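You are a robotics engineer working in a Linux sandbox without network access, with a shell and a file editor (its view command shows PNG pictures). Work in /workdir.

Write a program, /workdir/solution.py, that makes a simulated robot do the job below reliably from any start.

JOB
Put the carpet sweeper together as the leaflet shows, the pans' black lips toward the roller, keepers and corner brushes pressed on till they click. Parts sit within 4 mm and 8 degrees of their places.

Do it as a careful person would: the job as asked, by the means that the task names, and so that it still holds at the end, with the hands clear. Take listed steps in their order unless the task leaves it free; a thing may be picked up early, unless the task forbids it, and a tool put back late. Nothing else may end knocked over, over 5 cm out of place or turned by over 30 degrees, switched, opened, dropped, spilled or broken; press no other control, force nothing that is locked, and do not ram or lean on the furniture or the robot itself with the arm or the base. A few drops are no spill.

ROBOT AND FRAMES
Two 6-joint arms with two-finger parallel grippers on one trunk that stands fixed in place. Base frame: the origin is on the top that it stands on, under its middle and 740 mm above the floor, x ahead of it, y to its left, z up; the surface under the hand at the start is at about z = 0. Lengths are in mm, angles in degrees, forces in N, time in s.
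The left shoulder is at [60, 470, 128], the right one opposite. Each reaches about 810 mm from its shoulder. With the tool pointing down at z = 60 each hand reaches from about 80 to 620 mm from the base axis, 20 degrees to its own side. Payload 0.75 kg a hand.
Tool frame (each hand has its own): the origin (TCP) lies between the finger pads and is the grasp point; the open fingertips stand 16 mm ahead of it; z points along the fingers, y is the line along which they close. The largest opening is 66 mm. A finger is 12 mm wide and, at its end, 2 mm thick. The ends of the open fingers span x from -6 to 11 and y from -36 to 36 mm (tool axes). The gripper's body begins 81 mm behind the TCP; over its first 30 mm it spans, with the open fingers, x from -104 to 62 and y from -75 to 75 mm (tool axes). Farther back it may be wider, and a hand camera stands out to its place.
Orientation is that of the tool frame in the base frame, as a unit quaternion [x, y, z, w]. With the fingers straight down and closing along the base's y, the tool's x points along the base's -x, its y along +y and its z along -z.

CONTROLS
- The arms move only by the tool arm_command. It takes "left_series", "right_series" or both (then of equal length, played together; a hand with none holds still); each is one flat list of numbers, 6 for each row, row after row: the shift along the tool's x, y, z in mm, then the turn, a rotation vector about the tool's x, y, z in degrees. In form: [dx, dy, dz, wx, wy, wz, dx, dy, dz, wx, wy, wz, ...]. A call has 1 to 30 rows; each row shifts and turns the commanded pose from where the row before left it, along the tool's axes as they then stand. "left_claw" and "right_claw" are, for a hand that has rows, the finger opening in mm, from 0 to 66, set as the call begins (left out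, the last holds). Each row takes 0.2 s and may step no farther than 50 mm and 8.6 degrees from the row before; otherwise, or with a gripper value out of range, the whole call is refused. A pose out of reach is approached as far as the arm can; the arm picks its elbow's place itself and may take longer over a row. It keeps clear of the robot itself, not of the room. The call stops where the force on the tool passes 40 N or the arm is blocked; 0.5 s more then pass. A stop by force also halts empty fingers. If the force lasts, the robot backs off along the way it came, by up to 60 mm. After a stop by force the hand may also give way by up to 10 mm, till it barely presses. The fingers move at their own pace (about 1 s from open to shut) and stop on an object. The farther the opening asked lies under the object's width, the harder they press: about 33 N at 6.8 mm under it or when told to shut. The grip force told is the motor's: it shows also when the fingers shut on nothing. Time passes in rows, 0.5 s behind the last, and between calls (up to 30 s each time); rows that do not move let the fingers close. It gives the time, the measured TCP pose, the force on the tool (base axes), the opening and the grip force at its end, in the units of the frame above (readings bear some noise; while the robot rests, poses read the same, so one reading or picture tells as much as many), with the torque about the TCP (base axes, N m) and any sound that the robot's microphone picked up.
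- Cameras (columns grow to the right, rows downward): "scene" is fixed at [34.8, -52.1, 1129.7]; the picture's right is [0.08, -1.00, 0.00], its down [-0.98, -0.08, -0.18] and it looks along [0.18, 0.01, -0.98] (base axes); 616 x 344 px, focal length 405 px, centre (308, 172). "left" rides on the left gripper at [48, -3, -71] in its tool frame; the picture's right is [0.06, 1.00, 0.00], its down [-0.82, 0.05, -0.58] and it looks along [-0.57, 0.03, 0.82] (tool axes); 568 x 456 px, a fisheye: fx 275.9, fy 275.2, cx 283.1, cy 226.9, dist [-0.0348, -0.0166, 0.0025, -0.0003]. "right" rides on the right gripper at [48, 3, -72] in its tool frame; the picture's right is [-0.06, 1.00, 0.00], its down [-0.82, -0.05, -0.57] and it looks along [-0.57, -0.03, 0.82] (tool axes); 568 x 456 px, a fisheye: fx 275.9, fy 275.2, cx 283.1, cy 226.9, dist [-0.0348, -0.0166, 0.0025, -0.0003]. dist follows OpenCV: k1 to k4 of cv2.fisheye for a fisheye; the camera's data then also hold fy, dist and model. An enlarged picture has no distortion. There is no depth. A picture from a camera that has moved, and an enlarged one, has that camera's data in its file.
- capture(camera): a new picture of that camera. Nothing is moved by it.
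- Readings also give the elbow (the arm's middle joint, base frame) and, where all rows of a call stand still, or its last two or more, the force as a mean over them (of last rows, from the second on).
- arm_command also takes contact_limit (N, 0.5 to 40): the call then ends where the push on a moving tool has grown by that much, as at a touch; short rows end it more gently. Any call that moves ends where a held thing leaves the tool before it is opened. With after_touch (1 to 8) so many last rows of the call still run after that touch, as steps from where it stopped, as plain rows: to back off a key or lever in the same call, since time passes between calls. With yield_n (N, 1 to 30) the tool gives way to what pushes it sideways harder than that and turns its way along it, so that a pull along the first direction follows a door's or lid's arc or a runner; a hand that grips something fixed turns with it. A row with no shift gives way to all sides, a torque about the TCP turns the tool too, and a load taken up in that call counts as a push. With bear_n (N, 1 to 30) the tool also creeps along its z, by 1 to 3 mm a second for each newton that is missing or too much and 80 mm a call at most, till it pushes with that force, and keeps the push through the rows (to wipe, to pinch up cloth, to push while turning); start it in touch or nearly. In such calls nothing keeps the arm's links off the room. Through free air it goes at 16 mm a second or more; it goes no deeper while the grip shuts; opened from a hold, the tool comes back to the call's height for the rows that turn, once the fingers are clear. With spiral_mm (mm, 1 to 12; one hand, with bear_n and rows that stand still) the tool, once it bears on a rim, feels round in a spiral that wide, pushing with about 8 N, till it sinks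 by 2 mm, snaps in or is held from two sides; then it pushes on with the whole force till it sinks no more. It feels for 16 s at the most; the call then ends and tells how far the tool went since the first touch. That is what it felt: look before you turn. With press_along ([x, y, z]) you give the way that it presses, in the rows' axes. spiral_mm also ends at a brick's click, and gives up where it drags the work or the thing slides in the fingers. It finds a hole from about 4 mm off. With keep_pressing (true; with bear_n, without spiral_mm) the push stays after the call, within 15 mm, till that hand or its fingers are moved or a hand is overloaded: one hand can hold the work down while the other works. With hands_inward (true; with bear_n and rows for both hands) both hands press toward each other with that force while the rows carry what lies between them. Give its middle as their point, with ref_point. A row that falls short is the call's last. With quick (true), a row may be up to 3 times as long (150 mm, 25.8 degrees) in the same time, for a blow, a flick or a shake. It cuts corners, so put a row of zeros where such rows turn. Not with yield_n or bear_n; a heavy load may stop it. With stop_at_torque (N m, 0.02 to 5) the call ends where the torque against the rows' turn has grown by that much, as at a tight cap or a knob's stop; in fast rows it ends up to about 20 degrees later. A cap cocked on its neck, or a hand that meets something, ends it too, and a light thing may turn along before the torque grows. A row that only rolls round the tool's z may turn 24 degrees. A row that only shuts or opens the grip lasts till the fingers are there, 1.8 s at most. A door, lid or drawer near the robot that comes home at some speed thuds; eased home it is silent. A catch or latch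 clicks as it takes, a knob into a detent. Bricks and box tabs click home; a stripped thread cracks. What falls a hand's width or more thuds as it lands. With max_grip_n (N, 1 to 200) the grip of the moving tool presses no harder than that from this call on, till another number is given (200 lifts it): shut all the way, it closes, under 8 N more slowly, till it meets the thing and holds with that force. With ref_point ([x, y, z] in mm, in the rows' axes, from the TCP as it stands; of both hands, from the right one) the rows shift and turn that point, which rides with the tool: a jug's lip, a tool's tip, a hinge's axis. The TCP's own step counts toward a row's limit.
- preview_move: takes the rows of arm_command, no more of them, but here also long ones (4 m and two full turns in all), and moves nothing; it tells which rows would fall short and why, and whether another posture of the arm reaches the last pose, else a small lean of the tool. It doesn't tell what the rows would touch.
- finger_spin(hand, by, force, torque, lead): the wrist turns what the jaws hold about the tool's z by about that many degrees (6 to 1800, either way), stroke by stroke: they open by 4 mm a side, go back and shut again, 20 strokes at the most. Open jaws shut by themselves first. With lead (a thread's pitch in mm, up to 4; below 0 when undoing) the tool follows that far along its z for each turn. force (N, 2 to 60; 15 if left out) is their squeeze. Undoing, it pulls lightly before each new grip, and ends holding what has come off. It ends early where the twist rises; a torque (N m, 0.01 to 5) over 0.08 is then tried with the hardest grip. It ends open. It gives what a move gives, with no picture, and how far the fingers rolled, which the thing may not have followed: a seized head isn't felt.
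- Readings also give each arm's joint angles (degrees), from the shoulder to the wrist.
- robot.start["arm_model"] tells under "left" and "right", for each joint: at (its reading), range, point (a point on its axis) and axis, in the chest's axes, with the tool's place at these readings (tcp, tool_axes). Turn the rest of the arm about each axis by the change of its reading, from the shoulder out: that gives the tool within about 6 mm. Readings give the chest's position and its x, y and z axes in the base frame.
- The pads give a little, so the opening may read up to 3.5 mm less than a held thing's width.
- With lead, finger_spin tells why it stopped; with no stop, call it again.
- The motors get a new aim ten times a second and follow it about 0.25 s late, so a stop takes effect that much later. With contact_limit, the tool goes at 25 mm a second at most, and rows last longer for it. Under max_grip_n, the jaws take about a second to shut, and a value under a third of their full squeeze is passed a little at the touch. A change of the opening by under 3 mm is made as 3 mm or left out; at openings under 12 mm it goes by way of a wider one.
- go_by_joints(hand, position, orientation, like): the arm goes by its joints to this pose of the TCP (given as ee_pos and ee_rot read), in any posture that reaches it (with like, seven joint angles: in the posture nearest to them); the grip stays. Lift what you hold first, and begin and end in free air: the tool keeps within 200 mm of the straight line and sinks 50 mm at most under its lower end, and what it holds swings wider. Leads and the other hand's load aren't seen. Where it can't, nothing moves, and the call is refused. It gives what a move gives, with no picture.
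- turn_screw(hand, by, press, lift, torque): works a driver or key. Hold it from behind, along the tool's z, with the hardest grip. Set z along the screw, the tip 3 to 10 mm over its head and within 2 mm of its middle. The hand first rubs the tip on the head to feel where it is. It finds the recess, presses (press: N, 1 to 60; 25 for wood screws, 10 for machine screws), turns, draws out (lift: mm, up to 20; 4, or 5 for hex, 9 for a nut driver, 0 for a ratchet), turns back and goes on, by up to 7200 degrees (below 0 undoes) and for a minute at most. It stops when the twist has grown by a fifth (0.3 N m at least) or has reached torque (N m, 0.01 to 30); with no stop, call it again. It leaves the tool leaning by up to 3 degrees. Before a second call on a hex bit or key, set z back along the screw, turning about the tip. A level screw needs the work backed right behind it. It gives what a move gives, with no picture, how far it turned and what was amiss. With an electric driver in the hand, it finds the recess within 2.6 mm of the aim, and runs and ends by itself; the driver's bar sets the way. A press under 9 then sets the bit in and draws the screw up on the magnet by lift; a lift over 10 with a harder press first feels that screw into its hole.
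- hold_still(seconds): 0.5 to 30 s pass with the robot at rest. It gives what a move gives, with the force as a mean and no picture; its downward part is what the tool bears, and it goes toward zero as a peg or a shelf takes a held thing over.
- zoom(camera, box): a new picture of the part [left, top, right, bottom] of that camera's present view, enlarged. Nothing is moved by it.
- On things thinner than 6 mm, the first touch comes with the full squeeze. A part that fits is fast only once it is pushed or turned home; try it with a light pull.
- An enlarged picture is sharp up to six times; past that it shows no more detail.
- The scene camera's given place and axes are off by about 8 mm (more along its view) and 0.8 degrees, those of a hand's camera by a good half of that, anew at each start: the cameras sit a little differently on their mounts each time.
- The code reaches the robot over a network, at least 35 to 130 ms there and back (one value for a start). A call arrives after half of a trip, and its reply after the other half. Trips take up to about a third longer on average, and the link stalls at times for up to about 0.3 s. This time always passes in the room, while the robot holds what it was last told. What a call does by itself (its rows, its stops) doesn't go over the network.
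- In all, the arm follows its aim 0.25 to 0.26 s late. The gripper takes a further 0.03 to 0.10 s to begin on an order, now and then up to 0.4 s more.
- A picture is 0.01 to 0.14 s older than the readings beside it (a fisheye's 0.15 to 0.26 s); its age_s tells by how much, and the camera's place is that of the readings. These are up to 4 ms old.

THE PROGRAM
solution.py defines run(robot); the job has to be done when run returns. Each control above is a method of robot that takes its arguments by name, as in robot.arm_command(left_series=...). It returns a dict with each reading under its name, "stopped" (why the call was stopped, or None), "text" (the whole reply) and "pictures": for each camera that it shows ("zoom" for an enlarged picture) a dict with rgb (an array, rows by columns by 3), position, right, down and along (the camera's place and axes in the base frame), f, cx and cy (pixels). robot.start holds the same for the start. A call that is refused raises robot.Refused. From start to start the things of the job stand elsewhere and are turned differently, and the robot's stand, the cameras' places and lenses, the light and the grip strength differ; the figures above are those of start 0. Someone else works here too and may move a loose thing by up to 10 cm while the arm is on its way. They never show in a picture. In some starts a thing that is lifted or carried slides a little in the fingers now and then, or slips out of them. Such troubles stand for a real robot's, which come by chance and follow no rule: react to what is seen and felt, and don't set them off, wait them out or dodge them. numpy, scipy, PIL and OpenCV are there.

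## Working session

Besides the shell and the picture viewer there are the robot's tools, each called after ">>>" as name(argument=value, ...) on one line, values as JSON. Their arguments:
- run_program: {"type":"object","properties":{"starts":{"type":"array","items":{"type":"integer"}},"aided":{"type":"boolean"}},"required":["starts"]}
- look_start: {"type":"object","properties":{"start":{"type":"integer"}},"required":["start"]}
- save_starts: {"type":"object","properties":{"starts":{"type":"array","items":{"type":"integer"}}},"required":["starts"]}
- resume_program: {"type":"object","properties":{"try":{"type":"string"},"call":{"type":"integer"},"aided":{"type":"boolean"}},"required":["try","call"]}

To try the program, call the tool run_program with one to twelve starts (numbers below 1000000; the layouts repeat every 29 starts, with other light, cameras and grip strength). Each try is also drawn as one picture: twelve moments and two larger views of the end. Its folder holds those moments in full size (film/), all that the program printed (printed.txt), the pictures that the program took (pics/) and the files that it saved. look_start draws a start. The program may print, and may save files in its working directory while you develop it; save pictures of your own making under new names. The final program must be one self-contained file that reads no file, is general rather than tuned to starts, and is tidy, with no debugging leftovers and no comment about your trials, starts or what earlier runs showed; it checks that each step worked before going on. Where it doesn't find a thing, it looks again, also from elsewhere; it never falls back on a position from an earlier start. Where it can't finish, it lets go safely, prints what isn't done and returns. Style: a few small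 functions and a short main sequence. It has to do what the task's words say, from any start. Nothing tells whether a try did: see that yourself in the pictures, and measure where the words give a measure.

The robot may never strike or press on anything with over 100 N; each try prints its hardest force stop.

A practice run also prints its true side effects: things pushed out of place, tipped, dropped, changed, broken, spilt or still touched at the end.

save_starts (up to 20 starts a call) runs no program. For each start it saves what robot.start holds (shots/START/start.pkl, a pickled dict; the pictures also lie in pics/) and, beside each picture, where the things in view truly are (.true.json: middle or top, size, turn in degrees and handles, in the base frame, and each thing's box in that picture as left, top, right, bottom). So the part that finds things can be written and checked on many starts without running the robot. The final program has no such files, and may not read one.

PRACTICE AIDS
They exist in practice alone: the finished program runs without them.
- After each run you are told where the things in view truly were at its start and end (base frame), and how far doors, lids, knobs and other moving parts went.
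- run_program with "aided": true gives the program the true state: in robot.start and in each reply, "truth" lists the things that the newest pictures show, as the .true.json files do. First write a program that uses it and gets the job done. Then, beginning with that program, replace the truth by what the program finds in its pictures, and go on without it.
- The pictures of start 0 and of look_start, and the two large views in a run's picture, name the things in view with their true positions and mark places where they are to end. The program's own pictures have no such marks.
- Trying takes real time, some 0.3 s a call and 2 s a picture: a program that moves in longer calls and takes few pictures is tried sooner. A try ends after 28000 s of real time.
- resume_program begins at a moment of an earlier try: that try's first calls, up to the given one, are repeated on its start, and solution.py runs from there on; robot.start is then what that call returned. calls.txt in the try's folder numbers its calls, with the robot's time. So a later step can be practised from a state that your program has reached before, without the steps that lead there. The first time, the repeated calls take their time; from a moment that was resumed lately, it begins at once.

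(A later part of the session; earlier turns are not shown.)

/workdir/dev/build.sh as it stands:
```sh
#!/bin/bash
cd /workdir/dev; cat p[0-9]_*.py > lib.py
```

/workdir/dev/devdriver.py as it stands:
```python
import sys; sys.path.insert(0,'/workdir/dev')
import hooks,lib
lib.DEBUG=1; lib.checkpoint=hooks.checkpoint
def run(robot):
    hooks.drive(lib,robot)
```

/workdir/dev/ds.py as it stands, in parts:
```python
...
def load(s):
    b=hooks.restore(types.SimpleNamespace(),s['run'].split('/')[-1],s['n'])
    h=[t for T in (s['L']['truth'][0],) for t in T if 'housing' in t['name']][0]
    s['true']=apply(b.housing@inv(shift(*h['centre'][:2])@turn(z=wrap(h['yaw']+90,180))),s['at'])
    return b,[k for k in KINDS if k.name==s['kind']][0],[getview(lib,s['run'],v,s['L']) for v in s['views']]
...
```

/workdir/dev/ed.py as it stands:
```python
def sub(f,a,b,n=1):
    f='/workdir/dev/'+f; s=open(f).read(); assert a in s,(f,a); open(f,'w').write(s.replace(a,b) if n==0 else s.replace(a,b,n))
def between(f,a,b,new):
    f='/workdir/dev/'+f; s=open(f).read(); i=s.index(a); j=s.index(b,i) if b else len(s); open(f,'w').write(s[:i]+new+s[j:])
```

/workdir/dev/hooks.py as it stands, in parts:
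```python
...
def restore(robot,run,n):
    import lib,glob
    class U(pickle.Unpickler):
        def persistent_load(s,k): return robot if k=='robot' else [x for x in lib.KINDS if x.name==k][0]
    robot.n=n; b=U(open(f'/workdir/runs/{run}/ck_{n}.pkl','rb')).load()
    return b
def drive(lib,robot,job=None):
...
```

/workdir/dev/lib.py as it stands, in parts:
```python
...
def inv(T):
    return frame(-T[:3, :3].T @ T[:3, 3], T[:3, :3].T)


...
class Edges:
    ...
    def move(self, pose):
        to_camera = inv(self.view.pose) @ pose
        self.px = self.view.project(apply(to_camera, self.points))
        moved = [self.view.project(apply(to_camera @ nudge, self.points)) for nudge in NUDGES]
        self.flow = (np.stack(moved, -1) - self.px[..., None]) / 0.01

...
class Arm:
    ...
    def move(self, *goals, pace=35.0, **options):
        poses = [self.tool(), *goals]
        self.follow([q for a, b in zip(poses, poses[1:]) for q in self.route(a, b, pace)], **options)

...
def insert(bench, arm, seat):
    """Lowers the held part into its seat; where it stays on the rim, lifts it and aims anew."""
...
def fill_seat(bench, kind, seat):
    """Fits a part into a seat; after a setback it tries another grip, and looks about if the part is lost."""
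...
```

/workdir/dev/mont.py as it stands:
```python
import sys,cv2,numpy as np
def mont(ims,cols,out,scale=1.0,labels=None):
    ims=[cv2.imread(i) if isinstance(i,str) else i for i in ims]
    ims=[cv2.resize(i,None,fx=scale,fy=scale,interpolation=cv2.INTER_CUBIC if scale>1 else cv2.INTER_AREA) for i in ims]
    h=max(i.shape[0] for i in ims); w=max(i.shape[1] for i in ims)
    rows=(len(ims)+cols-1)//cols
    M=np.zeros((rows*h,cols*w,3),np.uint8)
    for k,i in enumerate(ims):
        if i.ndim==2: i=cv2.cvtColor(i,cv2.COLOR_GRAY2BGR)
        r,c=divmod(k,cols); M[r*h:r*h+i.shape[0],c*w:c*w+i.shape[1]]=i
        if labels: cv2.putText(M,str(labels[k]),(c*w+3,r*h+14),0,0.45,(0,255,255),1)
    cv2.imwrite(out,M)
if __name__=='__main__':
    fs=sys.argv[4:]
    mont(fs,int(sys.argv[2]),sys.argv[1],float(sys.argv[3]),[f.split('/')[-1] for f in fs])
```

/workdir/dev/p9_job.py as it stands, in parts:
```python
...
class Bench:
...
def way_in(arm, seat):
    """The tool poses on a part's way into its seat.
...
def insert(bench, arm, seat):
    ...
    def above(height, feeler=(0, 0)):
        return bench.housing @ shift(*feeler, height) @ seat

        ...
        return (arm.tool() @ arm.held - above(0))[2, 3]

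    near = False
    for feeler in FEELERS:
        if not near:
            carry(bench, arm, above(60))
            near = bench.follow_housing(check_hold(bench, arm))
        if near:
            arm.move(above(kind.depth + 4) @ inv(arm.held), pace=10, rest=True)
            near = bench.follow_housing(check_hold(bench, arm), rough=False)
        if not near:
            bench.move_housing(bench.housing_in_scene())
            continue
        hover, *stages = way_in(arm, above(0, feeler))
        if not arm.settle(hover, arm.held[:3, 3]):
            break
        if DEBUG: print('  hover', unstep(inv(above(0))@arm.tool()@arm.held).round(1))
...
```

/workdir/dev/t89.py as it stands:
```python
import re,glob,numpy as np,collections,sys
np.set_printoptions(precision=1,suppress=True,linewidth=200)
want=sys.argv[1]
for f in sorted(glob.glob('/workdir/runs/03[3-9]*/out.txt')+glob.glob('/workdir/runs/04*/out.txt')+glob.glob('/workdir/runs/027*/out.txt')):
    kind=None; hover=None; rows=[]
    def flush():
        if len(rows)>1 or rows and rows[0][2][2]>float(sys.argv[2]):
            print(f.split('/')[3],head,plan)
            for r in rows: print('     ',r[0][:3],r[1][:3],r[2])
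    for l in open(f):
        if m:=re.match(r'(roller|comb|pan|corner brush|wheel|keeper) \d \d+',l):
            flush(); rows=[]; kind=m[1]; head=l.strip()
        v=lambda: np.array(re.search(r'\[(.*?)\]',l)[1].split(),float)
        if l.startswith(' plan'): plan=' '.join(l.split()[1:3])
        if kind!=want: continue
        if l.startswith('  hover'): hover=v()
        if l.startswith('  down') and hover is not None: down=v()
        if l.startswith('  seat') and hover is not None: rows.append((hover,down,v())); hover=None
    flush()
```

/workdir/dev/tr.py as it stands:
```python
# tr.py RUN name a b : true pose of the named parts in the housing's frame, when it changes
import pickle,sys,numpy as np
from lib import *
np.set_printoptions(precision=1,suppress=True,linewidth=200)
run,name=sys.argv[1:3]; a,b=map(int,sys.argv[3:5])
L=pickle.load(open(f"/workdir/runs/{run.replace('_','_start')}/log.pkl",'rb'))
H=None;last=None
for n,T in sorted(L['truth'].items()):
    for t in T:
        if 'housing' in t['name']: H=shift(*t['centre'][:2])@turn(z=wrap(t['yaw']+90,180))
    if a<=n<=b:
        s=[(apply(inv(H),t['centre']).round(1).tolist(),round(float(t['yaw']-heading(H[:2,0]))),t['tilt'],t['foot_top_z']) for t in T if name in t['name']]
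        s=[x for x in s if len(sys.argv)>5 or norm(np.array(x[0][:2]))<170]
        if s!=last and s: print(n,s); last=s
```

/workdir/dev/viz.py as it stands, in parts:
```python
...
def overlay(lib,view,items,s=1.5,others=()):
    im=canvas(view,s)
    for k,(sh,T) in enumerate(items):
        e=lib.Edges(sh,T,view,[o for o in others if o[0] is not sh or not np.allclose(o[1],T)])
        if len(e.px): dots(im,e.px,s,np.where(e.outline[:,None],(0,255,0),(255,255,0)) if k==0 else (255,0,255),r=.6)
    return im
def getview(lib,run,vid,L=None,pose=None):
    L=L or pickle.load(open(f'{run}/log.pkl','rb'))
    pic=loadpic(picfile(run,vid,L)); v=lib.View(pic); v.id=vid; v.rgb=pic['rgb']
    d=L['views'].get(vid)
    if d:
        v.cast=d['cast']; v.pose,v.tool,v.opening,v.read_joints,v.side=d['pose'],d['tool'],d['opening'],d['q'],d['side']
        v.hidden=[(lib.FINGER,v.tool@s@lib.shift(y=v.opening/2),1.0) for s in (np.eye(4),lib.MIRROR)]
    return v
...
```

```bash
cd /workdir; cat >> dev/hooks.py <<'E'
def restore_any(robot,cands):
    def miss(c):
        b=restore(robot,*c); r=max((a.reading for a in b.arms.values()),key=lambda r:r['time'])
        return abs(r['time']-robot.start['time'])+sum(np.abs(np.subtract(r[s+'_ee_pos'],robot.start[s+'_ee_pos'])).sum() for s in('left','right'))
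    c=min(cands,key=miss); print('restored',c,miss(c)); return restore(robot,*c)
E
cat > solution.py <<'E'
import sys; sys.path.insert(0,'/workdir/dev')
import hooks,lib
lib.DEBUG=1; lib.checkpoint=hooks.checkpoint
def job(robot,benches):
    b=hooks.restore_any(robot,[('036_start152',181),('036_start171',145),('036_start164',213),('035_start115',202),('036_start158',203)]); benches.append(b)
    for s in range(2): lib.fill_seat(b,lib.PAN,s)
def run(robot):
    hooks.drive(lib,robot,job)
E
```

```text
(no output)
```

>>> resume_program(try="036_start152", call=181, aided=true)

```text
start 152: the program ran to its end; ended at 373 s after 22 calls; force stops 0; side effects: none; picture: runs/039_start152/film.png
truly, at the start (base frame, mm): carpet sweeper housing middle [337.0, 31.0, 24.0], turned -90.0 degrees; brush roller middle [468.0, 350.0, 29.0], turned -90.0 degrees; sweeper comb middle [403.0, 350.0, 31.0], turned -90.0 degrees; dust pan middle [412.0, -242.0, 30.0], turned 81.0 degrees; sweeper wheel middle [309.0, -164.0, 31.0], turned -90.0 degrees; sweeper wheel middle [309.0, -228.0, 31.0], turned -90.0 degrees; sweeper comb middle [358.0, 350.0, 31.0], turned -90.0 degrees; dust pan middle [45.0, -262.0, 26.0], turned 124.0 degrees; sweeper wheel middle [309.0, -292.0, 31.0], turned -90.0 degrees; sweeper wheel middle [309.0, -356.0, 31.0], turned -90.0 degrees; axle keeper middle [103.0, 112.0, 12.0], turned 146.0 degrees; corner brush middle [494.0, -14.0, 12.0], turned 14.0 degrees; corner brush middle [449.0, -375.0, 16.0], turned 34.0 degrees; axle keeper middle [239.0, 424.0, 15.0], turned -72.0 degrees; corner brush middle [247.0, -459.0, 12.0], turned 143.0 degrees; corner brush middle [116.0, -78.0, 12.0], turned -96.0 degrees
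truly, at the end (base frame, mm): carpet sweeper housing middle [337.0, 31.0, 24.0], turned -90.0 degrees; brush roller middle [338.0, 30.0, 38.0], turned 90.0 degrees; sweeper comb middle [367.0, 30.0, 35.0], turned 90.0 degrees; dust pan middle [264.0, 31.0, 31.0], turned 90.0 degrees; sweeper wheel middle [309.0, -164.0, 31.0], turned -90.0 degrees; sweeper wheel middle [309.0, -228.0, 31.0], turned -90.0 degrees; sweeper comb middle [307.0, 30.0, 35.0], turned 90.0 degrees; dust pan middle [409.0, 30.0, 31.0], turned -91.0 degrees; sweeper wheel middle [309.0, -292.0, 31.0], turned -90.0 degrees; sweeper wheel middle [309.0, -356.0, 31.0], turned -90.0 degrees; axle keeper middle [103.0, 112.0, 12.0], turned 146.0 degrees; corner brush middle [494.0, -14.0, 12.0], turned 14.0 degrees; corner brush middle [449.0, -375.0, 16.0], turned 34.0 degrees; axle keeper middle [239.0, 424.0, 15.0], turned -72.0 degrees; corner brush middle [247.0, -459.0, 12.0], turned 143.0 degrees; corner brush middle [116.0, -78.0, 12.0], turned -96.0 degrees
 203 calls
```

>>> resume_program(try="036_start171", call=145, aided=true)

```text
start 171: the program ran to its end; ended at 433 s after 73 calls; force stops 0; side effects: none; picture: runs/040_start171/film.png
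truly, at the start (base frame, mm): carpet sweeper housing middle [292.0, 26.0, 24.0], turned -91.0 degrees; brush roller middle [412.0, 366.0, 29.0], turned -89.0 degrees; sweeper comb middle [347.0, 365.0, 31.0], turned -89.0 degrees; dust pan middle [425.0, -260.0, 30.0], turned -90.0 degrees; sweeper wheel middle [259.0, -164.0, 31.0], turned -90.0 degrees; sweeper wheel middle [259.0, -228.0, 31.0], turned -90.0 degrees; sweeper comb middle [302.0, 365.0, 31.0], turned -89.0 degrees; dust pan middle [338.0, -260.0, 30.0], turned -90.0 degrees; sweeper wheel middle [259.0, -292.0, 31.0], turned -90.0 degrees; sweeper wheel middle [259.0, -356.0, 31.0], turned -90.0 degrees; axle keeper middle [272.0, 368.0, 16.0], turned 175.0 degrees; corner brush middle [74.0, -105.0, 12.0], turned -34.0 degrees; corner brush middle [367.0, -470.0, 12.0], turned 148.0 degrees; axle keeper middle [109.0, 66.0, 12.0], turned -169.0 degrees; corner brush middle [446.0, -87.0, 12.0], turned 117.0 degrees; corner brush middle [262.0, -479.0, 12.0], turned -23.0 degrees
truly, at the end (base frame, mm): carpet sweeper housing middle [292.0, 26.0, 24.0], turned -91.0 degrees; brush roller middle [292.0, 26.0, 38.0], turned -91.0 degrees; sweeper comb middle [262.0, 27.0, 35.0], turned 89.0 degrees; dust pan middle [366.0, 26.0, 31.0], turned -91.0 degrees; sweeper wheel middle [259.0, -164.0, 31.0], turned -90.0 degrees; sweeper wheel middle [259.0, -228.0, 31.0], turned -90.0 degrees; sweeper comb middle [322.0, 24.0, 35.0], turned 90.0 degrees; dust pan middle [221.0, 27.0, 31.0], turned 90.0 degrees; sweeper wheel middle [259.0, -292.0, 31.0], turned -90.0 degrees; sweeper wheel middle [259.0, -356.0, 31.0], turned -90.0 degrees; axle keeper middle [272.0, 368.0, 16.0], turned 175.0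 degrees; corner brush middle [74.0, -105.0, 12.0], turned -34.0 degrees; corner brush middle [367.0, -470.0, 12.0], turned 148.0 degrees; axle keeper middle [109.0, 66.0, 12.0], turned -169.0 degrees; corner brush middle [446.0, -87.0, 12.0], turned 117.0 degrees; corner brush middle [262.0, -479.0, 12.0], turned -23.0 degrees
pan: the pan has been moved
 218 calls
```

```bash
cd /workdir; for r in runs/039* runs/040*; do echo $r; grep -v "^  \(housing\|part\|held\|left\|way up\)" $r/out.txt | cut -c1-200; done; cd dev;  python tr.py 039_152 pan 190 215
```

```text
runs/039_start152
restored ('036_start152', 181) 0.7000000000000455
pan 1 181
 plan right 6 7.6 cost 0.3 0.7 0.0 to [263.  32.  33.  -0.  -0. 180.]
  grip 6.9 27.3 [-0.5 -0.3  0.4  0.4 -0.2  0.1]
  hover [-1.9 -0.7 48.  -0.7  0.6 -0.1]
  led [-0.  -0.  21.8  0.  -0.2 -0.1] [-1.4, -5.7, -1.0] None
  down [ 0.   0.5 -0.3  0.2 -0.2 -0.3] [0.0, -1.0, 3.7]
  seat [ 0.7  0.5  0.3  0.4 -0.4  0. ]
runs/040_start171
restored ('036_start171', 145) 1.0999999999999588
pan 0 145
 plan right 18 7.6 cost 0.7 1.0 0.0 to [366.  27.  30.  -0.  -0.  -1.]
  grip 7.0 25.8 [-0.8  0.1  0.6  0.3 -0.3 -0. ]
  hover [-2.4 -0.2 48.2  3.7 -0.1  0.1]
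  led [ 0.7 -0.7 21.6 -0.  -0.1  0.1] [-3.5, -5.0, -1.0] None
  down [ 1.4  0.2  0.2 -0.2  0.1 -0.1] [-1.1, -1.3, 8.6]
  seat [ 0.9  1.5  0.2 -0.1  0.3  0.1]
pan 1 175
 plan right 16 7.6 cost 0.3 0.9 0.0 to [220.  27.  29.  -0.  -0. 180.]
pan: the pan has been moved; trying again
pan 1 182
 examine pan [ 339. -260.   29.] 0.71 [ 409. -255.   29.    0.   -0.   -2.] 190
pan 1 190
 plan right 6 7.6 cost 0.3 1.0 0.0 to [220.  27.  29.  -0.  -0. 180.]
  grip 7.0 25.7 [ 0.1  0.6 -0.1  0.   0.8 -0. ]
  hover [-2.2  0.1 47.6 -3.8  0.   0.1]
  led [-0.6  0.7 21.4  0.1  0.   0.1] [-2.0, -4.9, -0.3] None
  down [-1.9 -0.1  0.1  0.1  0.   0.2] [-0.1, 0.4, 8.8]
  seat [-1.8 -0.7  0.1  0.1 -0.3  0.2]
190 [([72.0, -1.0, 31.0], -91, 0, [5.0, 57.0])]
192 [([-75.0, 1.0, 90.0], 90, 1, [62.0, 118.0]), ([72.0, -1.0, 31.0], -91, 0, [5.0, 57.0])]
194 [([-73.0, 1.0, 76.0], 90, 1, [50.0, 103.0]), ([72.0, -1.0, 31.0], -91, 0, [5.0, 57.0])]
196 [([-71.0, 1.0, 80.0], 90, 1, [53.0, 107.0]), ([72.0, -1.0, 31.0], -91, 0, [5.0, 57.0])]
197 [([-73.0, 1.0, 54.0], 90, 1, [27.0, 80.0]), ([72.0, -1.0, 31.0], -91, 0, [5.0, 57.0])]
198 [([-73.0, 0.0, 32.0], 90, 1, [5.0, 58.0]), ([72.0, -1.0, 31.0], -91, 0, [5.0, 57.0])]
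200 [([-73.0, 0.0, 31.0], 90, 0, [5.0, 57.0]), ([72.0, -1.0, 31.0], -91, 0, [5.0, 57.0])]
```

```bash
cd /workdir/dev; python - <<'E'
from ed import *
sub('p9_job.py','''arm.move(above(kind.depth + 4) @ inv(arm.held), pace=10, rest=True)''','''arm.move(way_in(arm, above(1))[0], pace=10, rest=True)''')
E
./build.sh; cp devdriver.py ../solution.py; python -c "
for s in (183,193,174,204,211,186,231,188): print(s,s%29)"
```

```text
183 9
193 19
174 0
204 1
211 8
186 12
231 28
188 14
```

>>> run_program(starts=[183,193,174,204,211,186,231,188])

```text
start 183: the program ran to its end; ended at 1123 s after 636 calls; force stops 0; side effects: none; picture: runs/041_start183/film.png
truly, at the start (base frame, mm): carpet sweeper housing middle [338.0, -5.0, 24.0], turned -90.0 degrees; brush roller middle [468.0, 300.0, 29.0], turned -90.0 degrees; sweeper comb middle [403.0, 300.0, 31.0], turned -90.0 degrees; dust pan middle [286.0, -511.0, 26.0], turned -169.0 degrees; sweeper wheel middle [309.0, -214.0, 31.0], turned -90.0 degrees; sweeper wheel middle [309.0, -278.0, 31.0], turned -90.0 degrees; sweeper comb middle [358.0, 300.0, 31.0], turned -90.0 degrees; dust pan middle [388.0, -310.0, 30.0], turned -90.0 degrees; sweeper wheel middle [309.0, -342.0, 31.0], turned -90.0 degrees; sweeper wheel middle [309.0, -406.0, 31.0], turned -90.0 degrees; axle keeper middle [223.0, 168.0, 15.0], turned 106.0 degrees; corner brush middle [500.0, -95.0, 12.0], turned 96.0 degrees; corner brush middle [200.0, -164.0, 12.0], turned -5.0 degrees; axle keeper middle [185.0, 326.0, 12.0], turned -14.0 degrees; corner brush middle [136.0, -44.0, 12.0], turned 134.0 degrees; corner brush middle [152.0, -301.0, 12.0], turned -16.0 degrees
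truly, at the end (base frame, mm): carpet sweeper housing middle [338.0, -5.0, 24.0], turned -90.0 degrees; brush roller middle [338.0, -6.0, 38.0], turned -90.0 degrees; sweeper comb middle [308.0, -6.0, 35.0], turned 90.0 degrees; dust pan middle [267.0, -6.0, 31.0], turned 90.0 degrees; sweeper wheel middle [389.0, 107.0, 36.0], turned 90.0 degrees; sweeper wheel middle [390.0, -116.0, 36.0], turned 90.0 degrees; sweeper comb middle [368.0, -5.0, 35.0], turned -90.0 degrees; dust pan middle [411.0, -5.0, 31.0], turned -90.0 degrees; sweeper wheel middle [286.0, 106.0, 36.0], turned 90.0 degrees; sweeper wheel middle [286.0, -117.0, 36.0], turned 90.0 degrees; axle keeper middle [338.0, 85.0, 48.0], turned 90.0 degrees; corner brush middle [245.0, 106.0, 50.0], turned 126.0 degrees; corner brush middle [430.0, 106.0, 50.0], turned -56.0 degrees; axle keeper middle [338.0, -95.0, 48.0], turned 90.0 degrees; corner brush middle [431.0, -116.0, 50.0], turned -137.0 degrees; corner brush middle [246.0, -116.0, 50.0], turned -46.0 degrees
keeper: stopped in row 8 (left hand): the force on the tool changed by as much a
The sweeper is put together.
 636 calls

start 193: the program ran to its end; ended at 1026 s after 588 calls; force stops 0; side effects: none; picture: runs/041_start193/film.png
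truly, at the start (base frame, mm): carpet sweeper housing middle [316.0, 39.0, 24.0], turned -97.0 degrees; brush roller middle [409.0, 346.0, 29.0], turned -92.0 degrees; sweeper comb middle [344.0, 349.0, 31.0], turned -92.0 degrees; dust pan middle [425.0, -260.0, 30.0], turned -90.0 degrees; sweeper wheel middle [259.0, -164.0, 31.0], turned -90.0 degrees; sweeper wheel middle [259.0, -228.0, 31.0], turned -90.0 degrees; sweeper comb middle [299.0, 350.0, 31.0], turned -92.0 degrees; dust pan middle [338.0, -260.0, 30.0], turned -90.0 degrees; sweeper wheel middle [259.0, -292.0, 31.0], turned -90.0 degrees; sweeper wheel middle [259.0, -356.0, 31.0], turned -90.0 degrees; axle keeper middle [170.0, 237.0, 15.0], turned 90.0 degrees; corner brush middle [59.0, -104.0, 12.0], turned -157.0 degrees; corner brush middle [31.0, -216.0, 12.0], turned 47.0 degrees; axle keeper middle [104.0, 310.0, 14.0], turned -61.0 degrees; corner brush middle [227.0, -482.0, 12.0], turned -82.0 degrees; corner brush middle [142.0, -91.0, 12.0], turned -164.0 degrees
truly, at the end (base frame, mm): carpet sweeper housing middle [316.0, 39.0, 24.0], turned -97.0 degrees; brush roller middle [316.0, 41.0, 38.0], turned 83.0 degrees; sweeper comb middle [346.0, 35.0, 35.0], turned 84.0 degrees; dust pan middle [389.0, 31.0, 31.0], turned -97.0 degrees; sweeper wheel middle [356.0, -76.0, 36.0], turned -96.0 degrees; sweeper wheel middle [252.0, -65.0, 36.0], turned -96.0 degrees; sweeper comb middle [287.0, 41.0, 35.0], turned -97.0 degrees; dust pan middle [243.0, 47.0, 31.0], turned 84.0 degrees; sweeper wheel middle [380.0, 144.0, 36.0], turned -97.0 degrees; sweeper wheel middle [277.0, 155.0, 36.0], turned -96.0 degrees; axle keeper middle [326.0, 129.0, 48.0], turned -96.0 degrees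; corner brush middle [421.0, 139.0, 50.0], turned -133.0 degrees; corner brush middle [212.0, -61.0, 50.0], turned 176.0 degrees; axle keeper middle [306.0, -50.0, 48.0], turned -96.0 degrees; corner brush middle [237.0, 160.0, 50.0], turned 78.0 degrees; corner brush middle [396.0, -82.0, 50.0], turned -68.0 degrees
The sweeper is put together.
 588 calls

start 174: the program ran to its end; ended at 1168 s after 684 calls; force stops 0; side effects: none; picture: runs/041_start174/film.png
truly, at the start (base frame, mm): carpet sweeper housing middle [347.0, -9.0, 24.0], turned -91.0 degrees; brush roller middle [467.0, 300.0, 29.0], turned -90.0 degrees; sweeper comb middle [403.0, 300.0, 31.0], turned -90.0 degrees; dust pan middle [475.0, -310.0, 30.0], turned -90.0 degrees; sweeper wheel middle [309.0, -214.0, 31.0], turned -90.0 degrees; sweeper wheel middle [309.0, -278.0, 31.0], turned -90.0 degrees; sweeper comb middle [358.0, 300.0, 31.0], turned -90.0 degrees; dust pan middle [388.0, -310.0, 30.0], turned -90.0 degrees; sweeper wheel middle [309.0, -342.0, 31.0], turned -90.0 degrees; sweeper wheel middle [309.0, -406.0, 31.0], turned -90.0 degrees; axle keeper middle [107.0, 170.0, 12.0], turned 7.0 degrees; corner brush middle [119.0, -230.0, 12.0], turned -152.0 degrees; corner brush middle [218.0, -426.0, 16.0], turned -1.0 degrees; axle keeper middle [232.0, 344.0, 15.0], turned 82.0 degrees; corner brush middle [461.0, -194.0, 16.0], turned 106.0 degrees; corner brush middle [86.0, -348.0, 12.0], turned 110.0 degrees
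truly, at the end (base frame, mm): carpet sweeper housing middle [346.0, -9.0, 24.0], turned -91.0 degrees; brush roller middle [346.0, -7.0, 38.0], turned 89.0 degrees; sweeper comb middle [316.0, -9.0, 35.0], turned 88.0 degrees; dust pan middle [420.0, -10.0, 31.0], turned -92.0 degrees; sweeper wheel middle [401.0, 100.0, 36.0], turned 89.0 degrees; sweeper wheel middle [297.0, 105.0, 36.0], turned 88.0 degrees; sweeper comb middle [376.0, -11.0, 35.0], turned 89.0 degrees; dust pan middle [274.0, -7.0, 31.0], turned 89.0 degrees; sweeper wheel middle [396.0, -120.0, 36.0], turned 89.0 degrees; sweeper wheel middle [291.0, -119.0, 36.0], turned 89.0 degrees; axle keeper middle [349.0, 81.0, 48.0], turned -92.0 degrees; corner brush middle [442.0, 100.0, 50.0], turned -43.0 degrees; corner brush middle [251.0, -118.0, 50.0], turned -31.0 degrees; axle keeper middle [344.0, -99.0, 48.0], turned 88.0 degrees; corner brush middle [436.0, -122.0, 50.0], turned -118.0 degrees; corner brush middle [257.0, 104.0, 50.0], turned -27.0 degrees
roller: the roller does not lie well in its place
The sweeper is put together.
 684 calls

start 204: the program ran to its end; ended at 1107 s after 633 calls; force stops 0; side effects: none; picture: runs/041_start204/film.png
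truly, at the start (base frame, mm): carpet sweeper housing middle [341.0, 15.0, 24.0], turned -89.0 degrees; brush roller middle [460.0, 320.0, 29.0], turned -93.0 degrees; sweeper comb middle [396.0, 324.0, 31.0], turned -93.0 degrees; dust pan middle [475.0, -310.0, 30.0], turned -90.0 degrees; sweeper wheel middle [309.0, -214.0, 31.0], turned -90.0 degrees; sweeper wheel middle [309.0, -278.0, 31.0], turned -90.0 degrees; sweeper comb middle [351.0, 326.0, 31.0], turned -93.0 degrees; dust pan middle [388.0, -310.0, 30.0], turned -90.0 degrees; sweeper wheel middle [309.0, -342.0, 31.0], turned -90.0 degrees; sweeper wheel middle [309.0, -406.0, 31.0], turned -90.0 degrees; axle keeper middle [549.0, 315.0, 14.0], turned -152.0 degrees; corner brush middle [192.0, -102.0, 12.0], turned 31.0 degrees; corner brush middle [171.0, -287.0, 12.0], turned 175.0 degrees; axle keeper middle [109.0, -34.0, 12.0], turned 8.0 degrees; corner brush middle [118.0, -192.0, 12.0], turned -124.0 degrees; corner brush middle [225.0, -214.0, 16.0], turned -71.0 degrees
truly, at the end (base frame, mm): carpet sweeper housing middle [340.0, 14.0, 24.0], turned -89.0 degrees; brush roller middle [341.0, 16.0, 38.0], turned 91.0 degrees; sweeper comb middle [311.0, 12.0, 35.0], turned 91.0 degrees; dust pan middle [414.0, 16.0, 31.0], turned -89.0 degrees; sweeper wheel middle [390.0, 126.0, 36.0], turned -89.0 degrees; sweeper wheel middle [394.0, -97.0, 36.0], turned 91.0 degrees; sweeper comb middle [371.0, 13.0, 35.0], turned 91.0 degrees; dust pan middle [269.0, 14.0, 31.0], turned 91.0 degrees; sweeper wheel middle [287.0, 123.0, 36.0], turned 91.0 degrees; sweeper wheel middle [291.0, -98.0, 36.0], turned 91.0 degrees; axle keeper middle [339.0, 104.0, 48.0], turned 91.0 degrees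; corner brush middle [435.0, -96.0, 50.0], turned 109.0 degrees; corner brush middle [246.0, 124.0, 50.0], turned 77.0 degrees; axle keeper middle [342.0, -76.0, 48.0], turned 90.0 degrees; corner brush middle [431.0, 126.0, 50.0], turned -136.0 degrees; corner brush middle [250.0, -98.0, 50.0], turned 125.0 degrees
corner brush: the corner brush is not between the fingers
The sweeper is put together.
 633 calls

start 211: the program ran to its end; ended at 1187 s after 724 calls; force stops 0; side effects: none; picture: runs/041_start211/film.png
truly, at the start (base frame, mm): carpet sweeper housing middle [338.0, -5.0, 24.0], turned -90.0 degrees; brush roller middle [463.0, 292.0, 29.0], turned -89.0 degrees; sweeper comb middle [398.0, 291.0, 31.0], turned -89.0 degrees; dust pan middle [475.0, -310.0, 30.0], turned -90.0 degrees; sweeper wheel middle [309.0, -214.0, 31.0], turned -90.0 degrees; sweeper wheel middle [309.0, -278.0, 31.0], turned -90.0 degrees; sweeper comb middle [353.0, 290.0, 31.0], turned -89.0 degrees; dust pan middle [388.0, -310.0, 30.0], turned -90.0 degrees; sweeper wheel middle [309.0, -342.0, 31.0], turned -90.0 degrees; sweeper wheel middle [309.0, -406.0, 31.0], turned -90.0 degrees; axle keeper middle [209.0, 169.0, 15.0], turned 96.0 degrees; corner brush middle [165.0, -103.0, 12.0], turned -147.0 degrees; corner brush middle [126.0, -216.0, 12.0], turned 51.0 degrees; axle keeper middle [220.0, 303.0, 16.0], turned 1.0 degrees; corner brush middle [270.0, -164.0, 12.0], turned -9.0 degrees; corner brush middle [101.0, -76.0, 12.0], turned -21.0 degrees
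truly, at the end (base frame, mm): carpet sweeper housing middle [338.0, -5.0, 24.0], turned -90.0 degrees; brush roller middle [338.0, -3.0, 38.0], turned -90.0 degrees; sweeper comb middle [308.0, -6.0, 35.0], turned 90.0 degrees; dust pan middle [412.0, -4.0, 31.0], turned -90.0 degrees; sweeper wheel middle [390.0, -117.0, 36.0], turned 89.0 degrees; sweeper wheel middle [390.0, 106.0, 36.0], turned -90.0 degrees; sweeper comb middle [368.0, -6.0, 35.0], turned -90.0 degrees; dust pan middle [267.0, -3.0, 31.0], turned 90.0 degrees; sweeper wheel middle [286.0, 107.0, 36.0], turned -90.0 degrees; sweeper wheel middle [286.0, -116.0, 36.0], turned 90.0 degrees; axle keeper middle [338.0, 85.0, 48.0], turned 90.0 degrees; corner brush middle [430.0, -116.0, 50.0], turned 64.0 degrees; corner brush middle [245.0, -116.0, 50.0], turned 20.0 degrees; axle keeper middle [338.0, -95.0, 48.0], turned -90.0 degrees; corner brush middle [246.0, 106.0, 50.0], turned -102.0 degrees; corner brush middle [431.0, 106.0, 50.0], turned 27.0 degrees
comb: the comb does not lie well in its place
The sweeper is put together.
 724 calls

start 186: the program ran to its end; ended at 1092 s after 660 calls; force stops 0; side effects: none; picture: runs/041_start186/film.png
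truly, at the start (base frame, mm): carpet sweeper housing middle [348.0, 13.0, 24.0], turned -92.0 degrees; brush roller middle [468.0, 300.0, 29.0], turned -90.0 degrees; sweeper comb middle [403.0, 300.0, 31.0], turned -90.0 degrees; dust pan middle [475.0, -310.0, 30.0], turned -90.0 degrees; sweeper wheel middle [309.0, -214.0, 31.0], turned -90.0 degrees; sweeper wheel middle [309.0, -278.0, 31.0], turned -90.0 degrees; sweeper comb middle [358.0, 300.0, 31.0], turned -90.0 degrees; dust pan middle [388.0, -310.0, 30.0], turned -90.0 degrees; sweeper wheel middle [309.0, -342.0, 31.0], turned -90.0 degrees; sweeper wheel middle [309.0, -406.0, 31.0], turned -90.0 degrees; axle keeper middle [160.0, 207.0, 12.0], turned -168.0 degrees; corner brush middle [155.0, 33.0, 12.0], turned -169.0 degrees; corner brush middle [164.0, -136.0, 12.0], turned -18.0 degrees; axle keeper middle [225.0, 367.0, 15.0], turned 91.0 degrees; corner brush middle [405.0, -485.0, 12.0], turned 70.0 degrees; corner brush middle [98.0, -258.0, 12.0], turned -29.0 degrees
truly, at the end (base frame, mm): carpet sweeper housing middle [348.0, 12.0, 24.0], turned -92.0 degrees; brush roller middle [348.0, 14.0, 38.0], turned -92.0 degrees; sweeper comb middle [318.0, 13.0, 35.0], turned -91.0 degrees; dust pan middle [275.0, 16.0, 31.0], turned 89.0 degrees; sweeper wheel middle [403.0, 121.0, 36.0], turned 88.0 degrees; sweeper wheel middle [396.0, -100.0, 36.0], turned 88.0 degrees; sweeper comb middle [378.0, 10.0, 35.0], turned 88.0 degrees; dust pan middle [421.0, 12.0, 31.0], turned -92.0 degrees; sweeper wheel middle [293.0, -97.0, 36.0], turned 89.0 degrees; sweeper wheel middle [299.0, 126.0, 36.0], turned 88.0 degrees; axle keeper middle [350.0, 102.0, 48.0], turned 89.0 degrees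; corner brush middle [443.0, 121.0, 50.0], turned -97.0 degrees; corner brush middle [437.0, -101.0, 50.0], turned 114.0 degrees; axle keeper middle [345.0, -78.0, 48.0], turned -92.0 degrees; corner brush middle [252.0, -96.0, 50.0], turned 130.0 degrees; corner brush middle [258.0, 126.0, 50.0], turned 101.0 degrees
comb: the comb does not lie well in its place
The sweeper is put together.
 660 calls

start 231: the program ran to its end; ended at 1163 s after 659 calls; force stops 0; side effects: none; picture: runs/041_start231/film.png
truly, at the start (base frame, mm): carpet sweeper housing middle [335.0, 48.0, 24.0], turned -94.0 degrees; brush roller middle [467.0, 350.0, 29.0], turned -90.0 degrees; sweeper comb middle [403.0, 350.0, 31.0], turned -90.0 degrees; dust pan middle [475.0, -260.0, 30.0], turned -90.0 degrees; sweeper wheel middle [309.0, -164.0, 31.0], turned -90.0 degrees; sweeper wheel middle [309.0, -228.0, 31.0], turned -90.0 degrees; sweeper comb middle [358.0, 350.0, 31.0], turned -90.0 degrees; dust pan middle [388.0, -260.0, 30.0], turned -90.0 degrees; sweeper wheel middle [309.0, -292.0, 31.0], turned -90.0 degrees; sweeper wheel middle [309.0, -356.0, 31.0], turned -90.0 degrees; axle keeper middle [170.0, 351.0, 6.0], turned 175.0 degrees; corner brush middle [241.0, -193.0, 16.0], turned -33.0 degrees; corner brush middle [102.0, -135.0, 12.0], turned -127.0 degrees; axle keeper middle [251.0, 350.0, 18.0], turned 0.0 degrees; corner brush middle [344.0, -455.0, 12.0], turned -148.0 degrees; corner brush middle [603.0, -236.0, 12.0], turned 123.0 degrees
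truly, at the end (base frame, mm): carpet sweeper housing middle [335.0, 48.0, 24.0], turned -94.0 degrees; brush roller middle [335.0, 47.0, 38.0], turned 86.0 degrees; sweeper comb middle [305.0, 49.0, 35.0], turned -94.0 degrees; dust pan middle [407.0, 43.0, 31.0], turned -94.0 degrees; sweeper wheel middle [275.0, -59.0, 36.0], turned -94.0 degrees; sweeper wheel middle [290.0, 162.0, 36.0], turned -93.0 degrees; sweeper comb middle [365.0, 45.0, 35.0], turned -94.0 degrees; dust pan middle [262.0, 53.0, 31.0], turned 86.0 degrees; sweeper wheel middle [394.0, 155.0, 36.0], turned -93.0 degrees; sweeper wheel middle [379.0, -66.0, 36.0], turned 86.0 degrees; axle keeper middle [329.0, -42.0, 48.0], turned 86.0 degrees; corner brush middle [419.0, -69.0, 50.0], turned 114.0 degrees; corner brush middle [434.0, 152.0, 50.0], turned -146.0 degrees; axle keeper middle [341.0, 138.0, 48.0], turned 87.0 degrees; corner brush middle [235.0, -57.0, 50.0], turned -155.0 degrees; corner brush middle [250.0, 165.0, 50.0], turned 120.0 degrees
The sweeper is put together.
 659 calls

start 188: the program ran to its end; ended at 1079 s after 615 calls; force stops 0; side effects: none; picture: runs/041_start188/film.png
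truly, at the start (base frame, mm): carpet sweeper housing middle [341.0, 34.0, 24.0], turned -84.0 degrees; brush roller middle [460.0, 368.0, 29.0], turned -88.0 degrees; sweeper comb middle [395.0, 366.0, 31.0], turned -88.0 degrees; dust pan middle [475.0, -260.0, 30.0], turned -90.0 degrees; sweeper wheel middle [309.0, -164.0, 31.0], turned -90.0 degrees; sweeper wheel middle [309.0, -228.0, 31.0], turned -90.0 degrees; sweeper comb middle [350.0, 365.0, 31.0], turned -88.0 degrees; dust pan middle [388.0, -260.0, 30.0], turned -90.0 degrees; sweeper wheel middle [309.0, -292.0, 31.0], turned -90.0 degrees; sweeper wheel middle [309.0, -356.0, 31.0], turned -90.0 degrees; axle keeper middle [295.0, 363.0, 18.0], turned 2.0 degrees; corner brush middle [224.0, -372.0, 16.0], turned -16.0 degrees; corner brush middle [141.0, -220.0, 12.0], turned 89.0 degrees; axle keeper middle [219.0, 317.0, 16.0], turned 171.0 degrees; corner brush middle [284.0, -446.0, 12.0], turned -48.0 degrees; corner brush middle [229.0, -270.0, 16.0], turned 101.0 degrees
truly, at the end (base frame, mm): carpet sweeper housing middle [341.0, 34.0, 24.0], turned -84.0 degrees; brush roller middle [341.0, 36.0, 38.0], turned 96.0 degrees; sweeper comb middle [371.0, 36.0, 35.0], turned -84.0 degrees; dust pan middle [412.0, 41.0, 31.0], turned -84.0 degrees; sweeper wheel middle [301.0, -83.0, 36.0], turned 96.0 degrees; sweeper wheel middle [381.0, 149.0, 36.0], turned -84.0 degrees; sweeper comb middle [311.0, 32.0, 35.0], turned -84.0 degrees; dust pan middle [268.0, 26.0, 31.0], turned 96.0 degrees; sweeper wheel middle [405.0, -69.0, 36.0], turned -83.0 degrees; sweeper wheel middle [278.0, 138.0, 36.0], turned -83.0 degrees; axle keeper middle [351.0, -55.0, 48.0], turned 97.0 degrees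; corner brush middle [237.0, 134.0, 50.0], turned -98.0 degrees; corner brush middle [421.0, 155.0, 50.0], turned -68.0 degrees; axle keeper middle [331.0, 124.0, 48.0], turned 96.0 degrees; corner brush middle [445.0, -66.0, 50.0], turned -111.0 degrees; corner brush middle [261.0, -86.0, 50.0], turned -28.0 degrees
The sweeper is put together.
 615 calls
```

```bash
cd /workdir; grep -h "^  led" runs/041*/out.txt | cut -c1-120; cd dev; python t89.py pan 5 | grep -A4 "^041"; cd ..; for s in 174 211 186; do echo == $s; grep -n -B16 -A14 "does not lie well" runs/041_start$s/out.txt | grep -v "  \(housing\|held\|way up\)" | cut -c1-150; done
```

```text
  led [ 0.4  0.1 21.6 -0.1  0.2 -0.2] [-4.4, -4.6, -0.9] None
  led [-0.2 -0.2 22.   0.1  0.2  0.3] [-2.2, -5.1, -0.2] None
  led [ 0.5 -0.3 20.7 -0.1  0.1 -0.1] [-3.1, -4.4, -0.5] None
  led [-2.1  0.6 21.3  0.1  0.1 -0.2] [-0.6, -3.3, -0.3] None
  led [ 0.1  0.  21.3  0.1  0.1 -0. ] [-5.1, -5.4, -1.6] None
  led [-0.6 -0.4 22.  -0.2 -0.1 -0. ] [-1.8, -5.3, -0.8] None
  led [-3.1 -1.4 18.4 -0.5  0.4  0.5] [-4.4, -4.7, -1.7] None
  led [ 1.   1.2 20.8  0.3 -0.2 -0.1] [-2.2, -4.7, -1.4] None
  led [-0.9 -1.7 20.1 -0.3  0.1  0. ] [-3.5, -6.0, -0.9] None
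  led [ 0.4  1.5 22.4  0.1  0.2  0.3] [-1.4, -6.0, -1.3] None
  led [ 0.7 -0.3 22.3  0.1  0.1 -0.1] [-5.5, -7.2, -1.9] None
  led [-1.6 -0.1 22.3  0.  -0.   0. ] [-3.3, -4.5, -1.3] None
  led [ 1.  -0.3 23.4  0.  -0.1 -0.1] [-3.1, -4.1, -0.9] None
  led [-0.5 -0.1 21.3  0.   0.2 -0. ] [-0.5, -3.8, -1.5] None
  led [ 0.5 -0.7 20.2 -0.1 -0.1  0.2] [-4.0, -6.2, -1.1] None
  led [-0.2  0.8 20.   0.3  0.   0.1] [-2.2, -6.1, -1.5] None
== 174
33-  part 0.76 0.63 [ 0.  -0.5  7.4 -1.7  0.   0.8]
35-  hover [-0.4  0.3 12.2  0.1  0.2 -0. ]
36-  down [-0.1  1.3  1.4  0.5  0.   0.3] [-1.5, 2.0, 6.1]
38-  part 0.62 0.61 [ 0.1  0.5  0.2 -0.4 -0.   0.2]
39-  part 0.61 0.61 [-0.   0.7 -0.5  0.4 -0.  -0.6]
41-  seat [-0.2  1.7  1.5 -0.   0.1  0.5]
43-  part 0.8 0.63 [ 0.3  0.3  0.6  1.2  0.  -0.2]
44-  left roller 0 [-0.1 -1.8  2.4 -1.1 -0.1  0.2]
47-  part 0.88 0.73 [ 0.2  1.4  1.   0.6 -0.   0. ]
48-  left roller 0 [-0.  -2.8  3.5 -1.7 -0.2  0.2]
49:roller: the roller does not lie well in its place; trying again
50-roller 0 103
51- plan right 4 42 cost 0.6 0.7 0.0 to [350.  -2.  38.   0.  -0.  -0.]
52-  part 0.86 0.64 [ 0.1 -1.2 -1.6 -0.2  0.  -1.3]
53-  part 0.82 0.55 [ 0.2 -0.8 -0.6 -0.1 -0.   0.2]
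54-  part 0.73 0.58 [ 0.3  0.8  0.  -0.1  0.   0.2]
55-  grip 41.0 31.9 [ 0.1  0.3  0.4 -0.2  0.3  0. ]
57-  part 0.81 0.66 [ 0.3 -0.2 -0.1 -0.8  0.  -0.1]
60-  part 0.77 0.62 [ 0.2 -0.  -0.1 -0.1 -0.   0. ]
62-  hover [ 0.1  0.4 13.1  0.  -0.1  0.2]
63-  down [ 0.  -1.2  1.4 -0.4 -0.  -0. ] [0.3, 0.1, 8.1]
== 211
74-  part 0.99 0.66 [ 0.1  0.1  0.1  0.1 -0.3  0. ]
76-  hover [-0.  -0.3 18.8  0.4 -0.6  0.2]
77-  down [-0.1  2.9  7.2  1.1 -0.3  0.2] [-0.7, 2.3, 5.1]
79-  part 0.94 0.7 [ 0.1  0.   0.3  0.8  0.  -0.1]
81-  seat [-0.4  3.1  7.4  1.9 -0.4 -0.1]
83-  part 0.95 0.83 [ 0.   0.3 -0.1  0.2 -0.   0.1]
84-  left comb 1 [ 0.5 -3.   7.4 -2.1  0.3  0.1]
87-  part 0.88 0.78 [ 0.4  2.5  0.4  3.2  0.6 -0. ]
88-  left comb 1 [ 0.6 -4.9  7.6 -5.4 -0.1  0.1]
89:comb: the comb does not lie well in its place; trying again
90-comb 1 152
91- plan right 6 5 cost 0.4 0.3 0.0 to [310.  -6.  35.   0.  -0.   0.]
92-  part 1.0 0.91 [-0.4  1.  -0.1  0.1 -0.4  0.1]
93-  part 0.98 0.88 [-0.3  0.2  0.4 -0.  -0.  -0. ]
94-  part 0.94 0.76 [ 0.1  1.  -0.8 -0.2 -0.  -0. ]
95-  grip 3.9 31.9 [-0.4 -0.5 -0.3  0.  -0.1 -0.1]
97-  part 0.93 0.85 [-0.5  0.5  0.2 -0.2 -0.7 -0.5]
100-  part 0.9 0.77 [-0.1 -0.1  0.4 -0.1 -0.4 -0. ]
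102-  hover [ 0.2  0.1 20.4 -0.  -0.9 -0.1]
103-  down [ 0.3  2.7  8.8  0.9 -1.2 -0.1] [-0.1, 0.2, 1.4]
== 186
75-  part 0.99 0.76 [ 0.   0.9  0.1 -0.2 -0.1  0.1]
77-  hover [ 0.3  0.2 19.3 -0.9  0.3 -0. ]
78-  down [ 0.5 -1.4  6.9 -1.5  0.2  0.1] [0.2, 0.5, 6.0]
80-  part 0.94 0.77 [-0.  -0.2  0.1 -0.5 -0.  -0. ]
82-  seat [ 0.5 -2.3  7.2 -2.1  0.1  0.1]
84-  part 0.96 0.85 [-0.4 -0.1 -0.2 -0.1  0.1  0.1]
85-  left comb 1 [ 0.5 -2.3  7.1 -2.3  0.2  0.1]
88-  part 0.89 0.79 [-0.2 -3.7  1.1 -2.9 -0.4 -0. ]
89-  left comb 1 [ 0.7 -5.3  7.8 -5.2 -0.1  0.2]
90:comb: the comb does not lie well in its place; trying again
91-comb 1 162
92- plan right 7 5 cost 0.9 0.7 0.0 to [321.  19.  36.  -0.  -0.  -1.]
93-  part 0.99 0.83 [-0.4  1.7 -0.1  0.   0.1  0. ]
94-  part 0.99 0.8 [ 0.1  0.6  1.  -0.1  0.1 -0.1]
95-  part 0.98 0.85 [ 0.2  0.4  0.  -0.1  0.2  0.1]
96-  grip 3.8 33.1 [ 0.4 -0.5 -0.4  0.1  0.   0. ]
98-  part 0.98 0.74 [ 0.  -0.1  0.1  0.2  0.6 -0.3]
101-  part 0.99 0.74 [-0.1 -0.   0.1  0.1 -0.   0. ]
103-  hover [ 0.2  0.7 20.8  0.1  0.2  0. ]
104-  down [ 0.7  1.6  1.4  0.4 -0.1  0. ] [-0.4, -0.5, 6.3]
```

```bash
cd /workdir; cat dev/viz.py | head -70; sed -n 60,90p runs/041_start211/out.txt | cut -c1-120; ls runs/041_start211/pics | sed -n 60,100p | tr '\n' ' '
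```

```text
import cv2,numpy as np,pickle,json,os
from mont import mont
np.set_printoptions(precision=2,suppress=True,linewidth=200)
def loadpic(f):
    j=json.load(open(f.replace('.png','.json'))); j['rgb']=cv2.imread(f)[...,::-1].copy(); return j
def canvas(view,s=2):
    return cv2.resize(view.rgb[...,::-1],None,fx=s,fy=s,interpolation=cv2.INTER_CUBIC)
def dots(im,px,s=2,col=(0,255,0),r=1):
    for i,(u,v) in enumerate(px):
        if abs(u)<5000 and abs(v)<5000:
            c=col if isinstance(col,tuple) else tuple(int(x) for x in col[i])
            cv2.circle(im,(int(((u+.5)*s-.5)*16),int(((v+.5)*s-.5)*16)),int(r*16),c,-1,cv2.LINE_AA,4)
    return im
def overlay(lib,view,items,s=1.5,others=()):
    im=canvas(view,s)
    for k,(sh,T) in enumerate(items):
        e=lib.Edges(sh,T,view,[o for o in others if o[0] is not sh or not np.allclose(o[1],T)])
        if len(e.px): dots(im,e.px,s,np.where(e.outline[:,None],(0,255,0),(255,255,0)) if k==0 else (255,0,255),r=.6)
    return im
def getview(lib,run,vid,L=None,pose=None):
    L=L or pickle.load(open(f'{run}/log.pkl','rb'))
    pic=loadpic(picfile(run,vid,L)); v=lib.View(pic); v.id=vid; v.rgb=pic['rgb']
    d=L['views'].get(vid)
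    if d:
        v.cast=d['cast']; v.pose,v.tool,v.opening,v.read_joints,v.side=d['pose'],d['tool'],d['opening'],d['q'],d['side']
        v.hidden=[(lib.FINGER,v.tool@s@lib.shift(y=v.opening/2),1.0) for s in (np.eye(4),lib.MIRROR)]
    return v
def picfile(run,vid,L):
    import glob
    if vid.startswith('000'): return f'{run}/pics/{vid}.png'
    fs=sorted((f for f in glob.glob(run+'/pics/*.png') if not os.path.basename(f).startswith('000')),key=lambda f:int(os.path.basename(f).split('_')[0]))
    ns=[c[0] for c in L['calls'] if c[1] in('capture','zoom')]
    return fs[len(fs)-len(ns)+ns.index(int(vid.split('_')[0]))]
  seat [ 0.1 -1.8  0.2  0.2  0.3  0.2]
  housing 0.92 [-0.5  0.  -0.3  0.1 -0.  -0. ]
  part 0.99 0.89 [-0.2 -0.  -0.6  1.3 -0.1 -0. ]
  left comb 0 [ 0.4 -1.7 -0.1  1.3  0.2  0.1]
comb 1 124
 plan left 6 5 cost 0.3 0.4 0.0 to [310.  -6.  35.   0.  -0.   0.]
  part 1.0 0.93 [ 1.5  0.1  1.5 -0.  -0.3 -0. ]
  part 0.99 0.93 [-0.2 -1.  -1.   0.1 -0.1  0. ]
  part 0.97 0.89 [-0.6  0.   0.6  0.1 -0.1  0. ]
  grip 3.9 32.0 [ 0.2 -0.3  0.7  0.3 -0.1 -0. ]
  held 3.8
  part 0.99 0.73 [-0.1 -0.4  0.3  0.3 -0.5  0.7]
  housing 0.97 [ 0.4  0.1 -0.8 -0.1  0.1  0. ]
  held 3.8
  part 0.99 0.66 [ 0.1  0.1  0.1  0.1 -0.3  0. ]
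  housing 0.99 [ 0.6  0.2  0.5  0.1 -0.  -0.1]
  hover [-0.  -0.3 18.8  0.4 -0.6  0.2]
  down [-0.1  2.9  7.2  1.1 -0.3  0.2] [-0.7, 2.3, 5.1]
  held 3.8
  part 0.94 0.7 [ 0.1  0.   0.3  0.8  0.  -0.1]
  housing 0.98 [-0.3  0.2  0.1 -0.1 -0.   0.1]
  seat [-0.4  3.1  7.4  1.9 -0.4 -0.1]
  housing 0.91 [-0.1 -0.4 -0.1 -0.   0.  -0. ]
  part 0.95 0.83 [ 0.   0.3 -0.1  0.2 -0.   0.1]
  left comb 1 [ 0.5 -3.   7.4 -2.1  0.3  0.1]
  housing 0.82 [-0.2  0.2 -0.2  0.2 -0.  -0.1]
  housing 0.88 [-0.3 -0.7  0.6 -0.  -0.1  0.1]
  part 0.88 0.78 [ 0.4  2.5  0.4  3.2  0.6 -0. ]
  left comb 1 [ 0.6 -4.9  7.6 -5.4 -0.1  0.1]
comb: the comb does not lie well in its place; trying again
comb 1 152
081_right.png 084_right.json 084_right.png 086_right.json 086_right.png 088_right.json 088_right.png 091_right.json 091_right.png 093_right.json 093_right.png 097_left.json 097_left.png 099_left.json 099_left.png 101_left.json 101_left.png 108_left.json 108_left.png 111_left.json 111_left.png 114_left.json 114_left.png 118_left.json 118_left.png 122_left.json 122_left.png 124_left.json 124_left.png 126_left.json 126_left.png 131_left.json 131_left.png 133_left.json 133_left.png 144_left.json 144_left.png 148_left.json 148_left.png 152_left.json 152_left.png 
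```

```bash
cd /workdir/dev; export OMP_NUM_THREADS=1 OPENBLAS_NUM_THREADS=1; cat mont.py; cat > t90.py <<'E'
from viz import *; import lib,sys
run='/workdir/runs/'+sys.argv[1]; L=pickle.load(open(run+'/log.pkl','rb'))
a,b=map(int,sys.argv[3:5]); ims=[]; seen={}
for f in L['fits']:
    if f['shape']==sys.argv[2] and a<=f['n']<=b:
        for vw in f['views']: seen[vw[0]]=(f,vw)
for vid,(f,vw) in seen.items():
    v=getview(lib,run,vid,L); v.pose=vw[1]
    im=overlay(lib,v,[(getattr(lib,sys.argv[2]).shape,f['pose'])],1.3); cv2.putText(im,vid,(5,20),0,.7,(0,255,255),2); ims.append(im)
print(list(seen))
while len(ims)%2: ims.append(0*ims[0])
cv2.imwrite('/workdir/out/t90.png',np.vstack([np.hstack(ims[i:i+2]) for i in range(0,len(ims),2)]))
E
python t90.py 041_start211 COMB 143 152
```

```text
import sys,cv2,numpy as np
def mont(ims,cols,out,scale=1.0,labels=None):
    ims=[cv2.imread(i) if isinstance(i,str) else i for i in ims]
    ims=[cv2.resize(i,None,fx=scale,fy=scale,interpolation=cv2.INTER_CUBIC if scale>1 else cv2.INTER_AREA) for i in ims]
    h=max(i.shape[0] for i in ims); w=max(i.shape[1] for i in ims)
    rows=(len(ims)+cols-1)//cols
    M=np.zeros((rows*h,cols*w,3),np.uint8)
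    for k,i in enumerate(ims):
        if i.ndim==2: i=cv2.cvtColor(i,cv2.COLOR_GRAY2BGR)
        r,c=divmod(k,cols); M[r*h:r*h+i.shape[0],c*w:c*w+i.shape[1]]=i
        if labels: cv2.putText(M,str(labels[k]),(c*w+3,r*h+14),0,0.45,(0,255,255),1)
    cv2.imwrite(out,M)
if __name__=='__main__':
    fs=sys.argv[4:]
    mont(fs,int(sys.argv[2]),sys.argv[1],float(sys.argv[3]),[f.split('/')[-1] for f in fs])
['144_left', '148_left', '150_left', '152_left']
```

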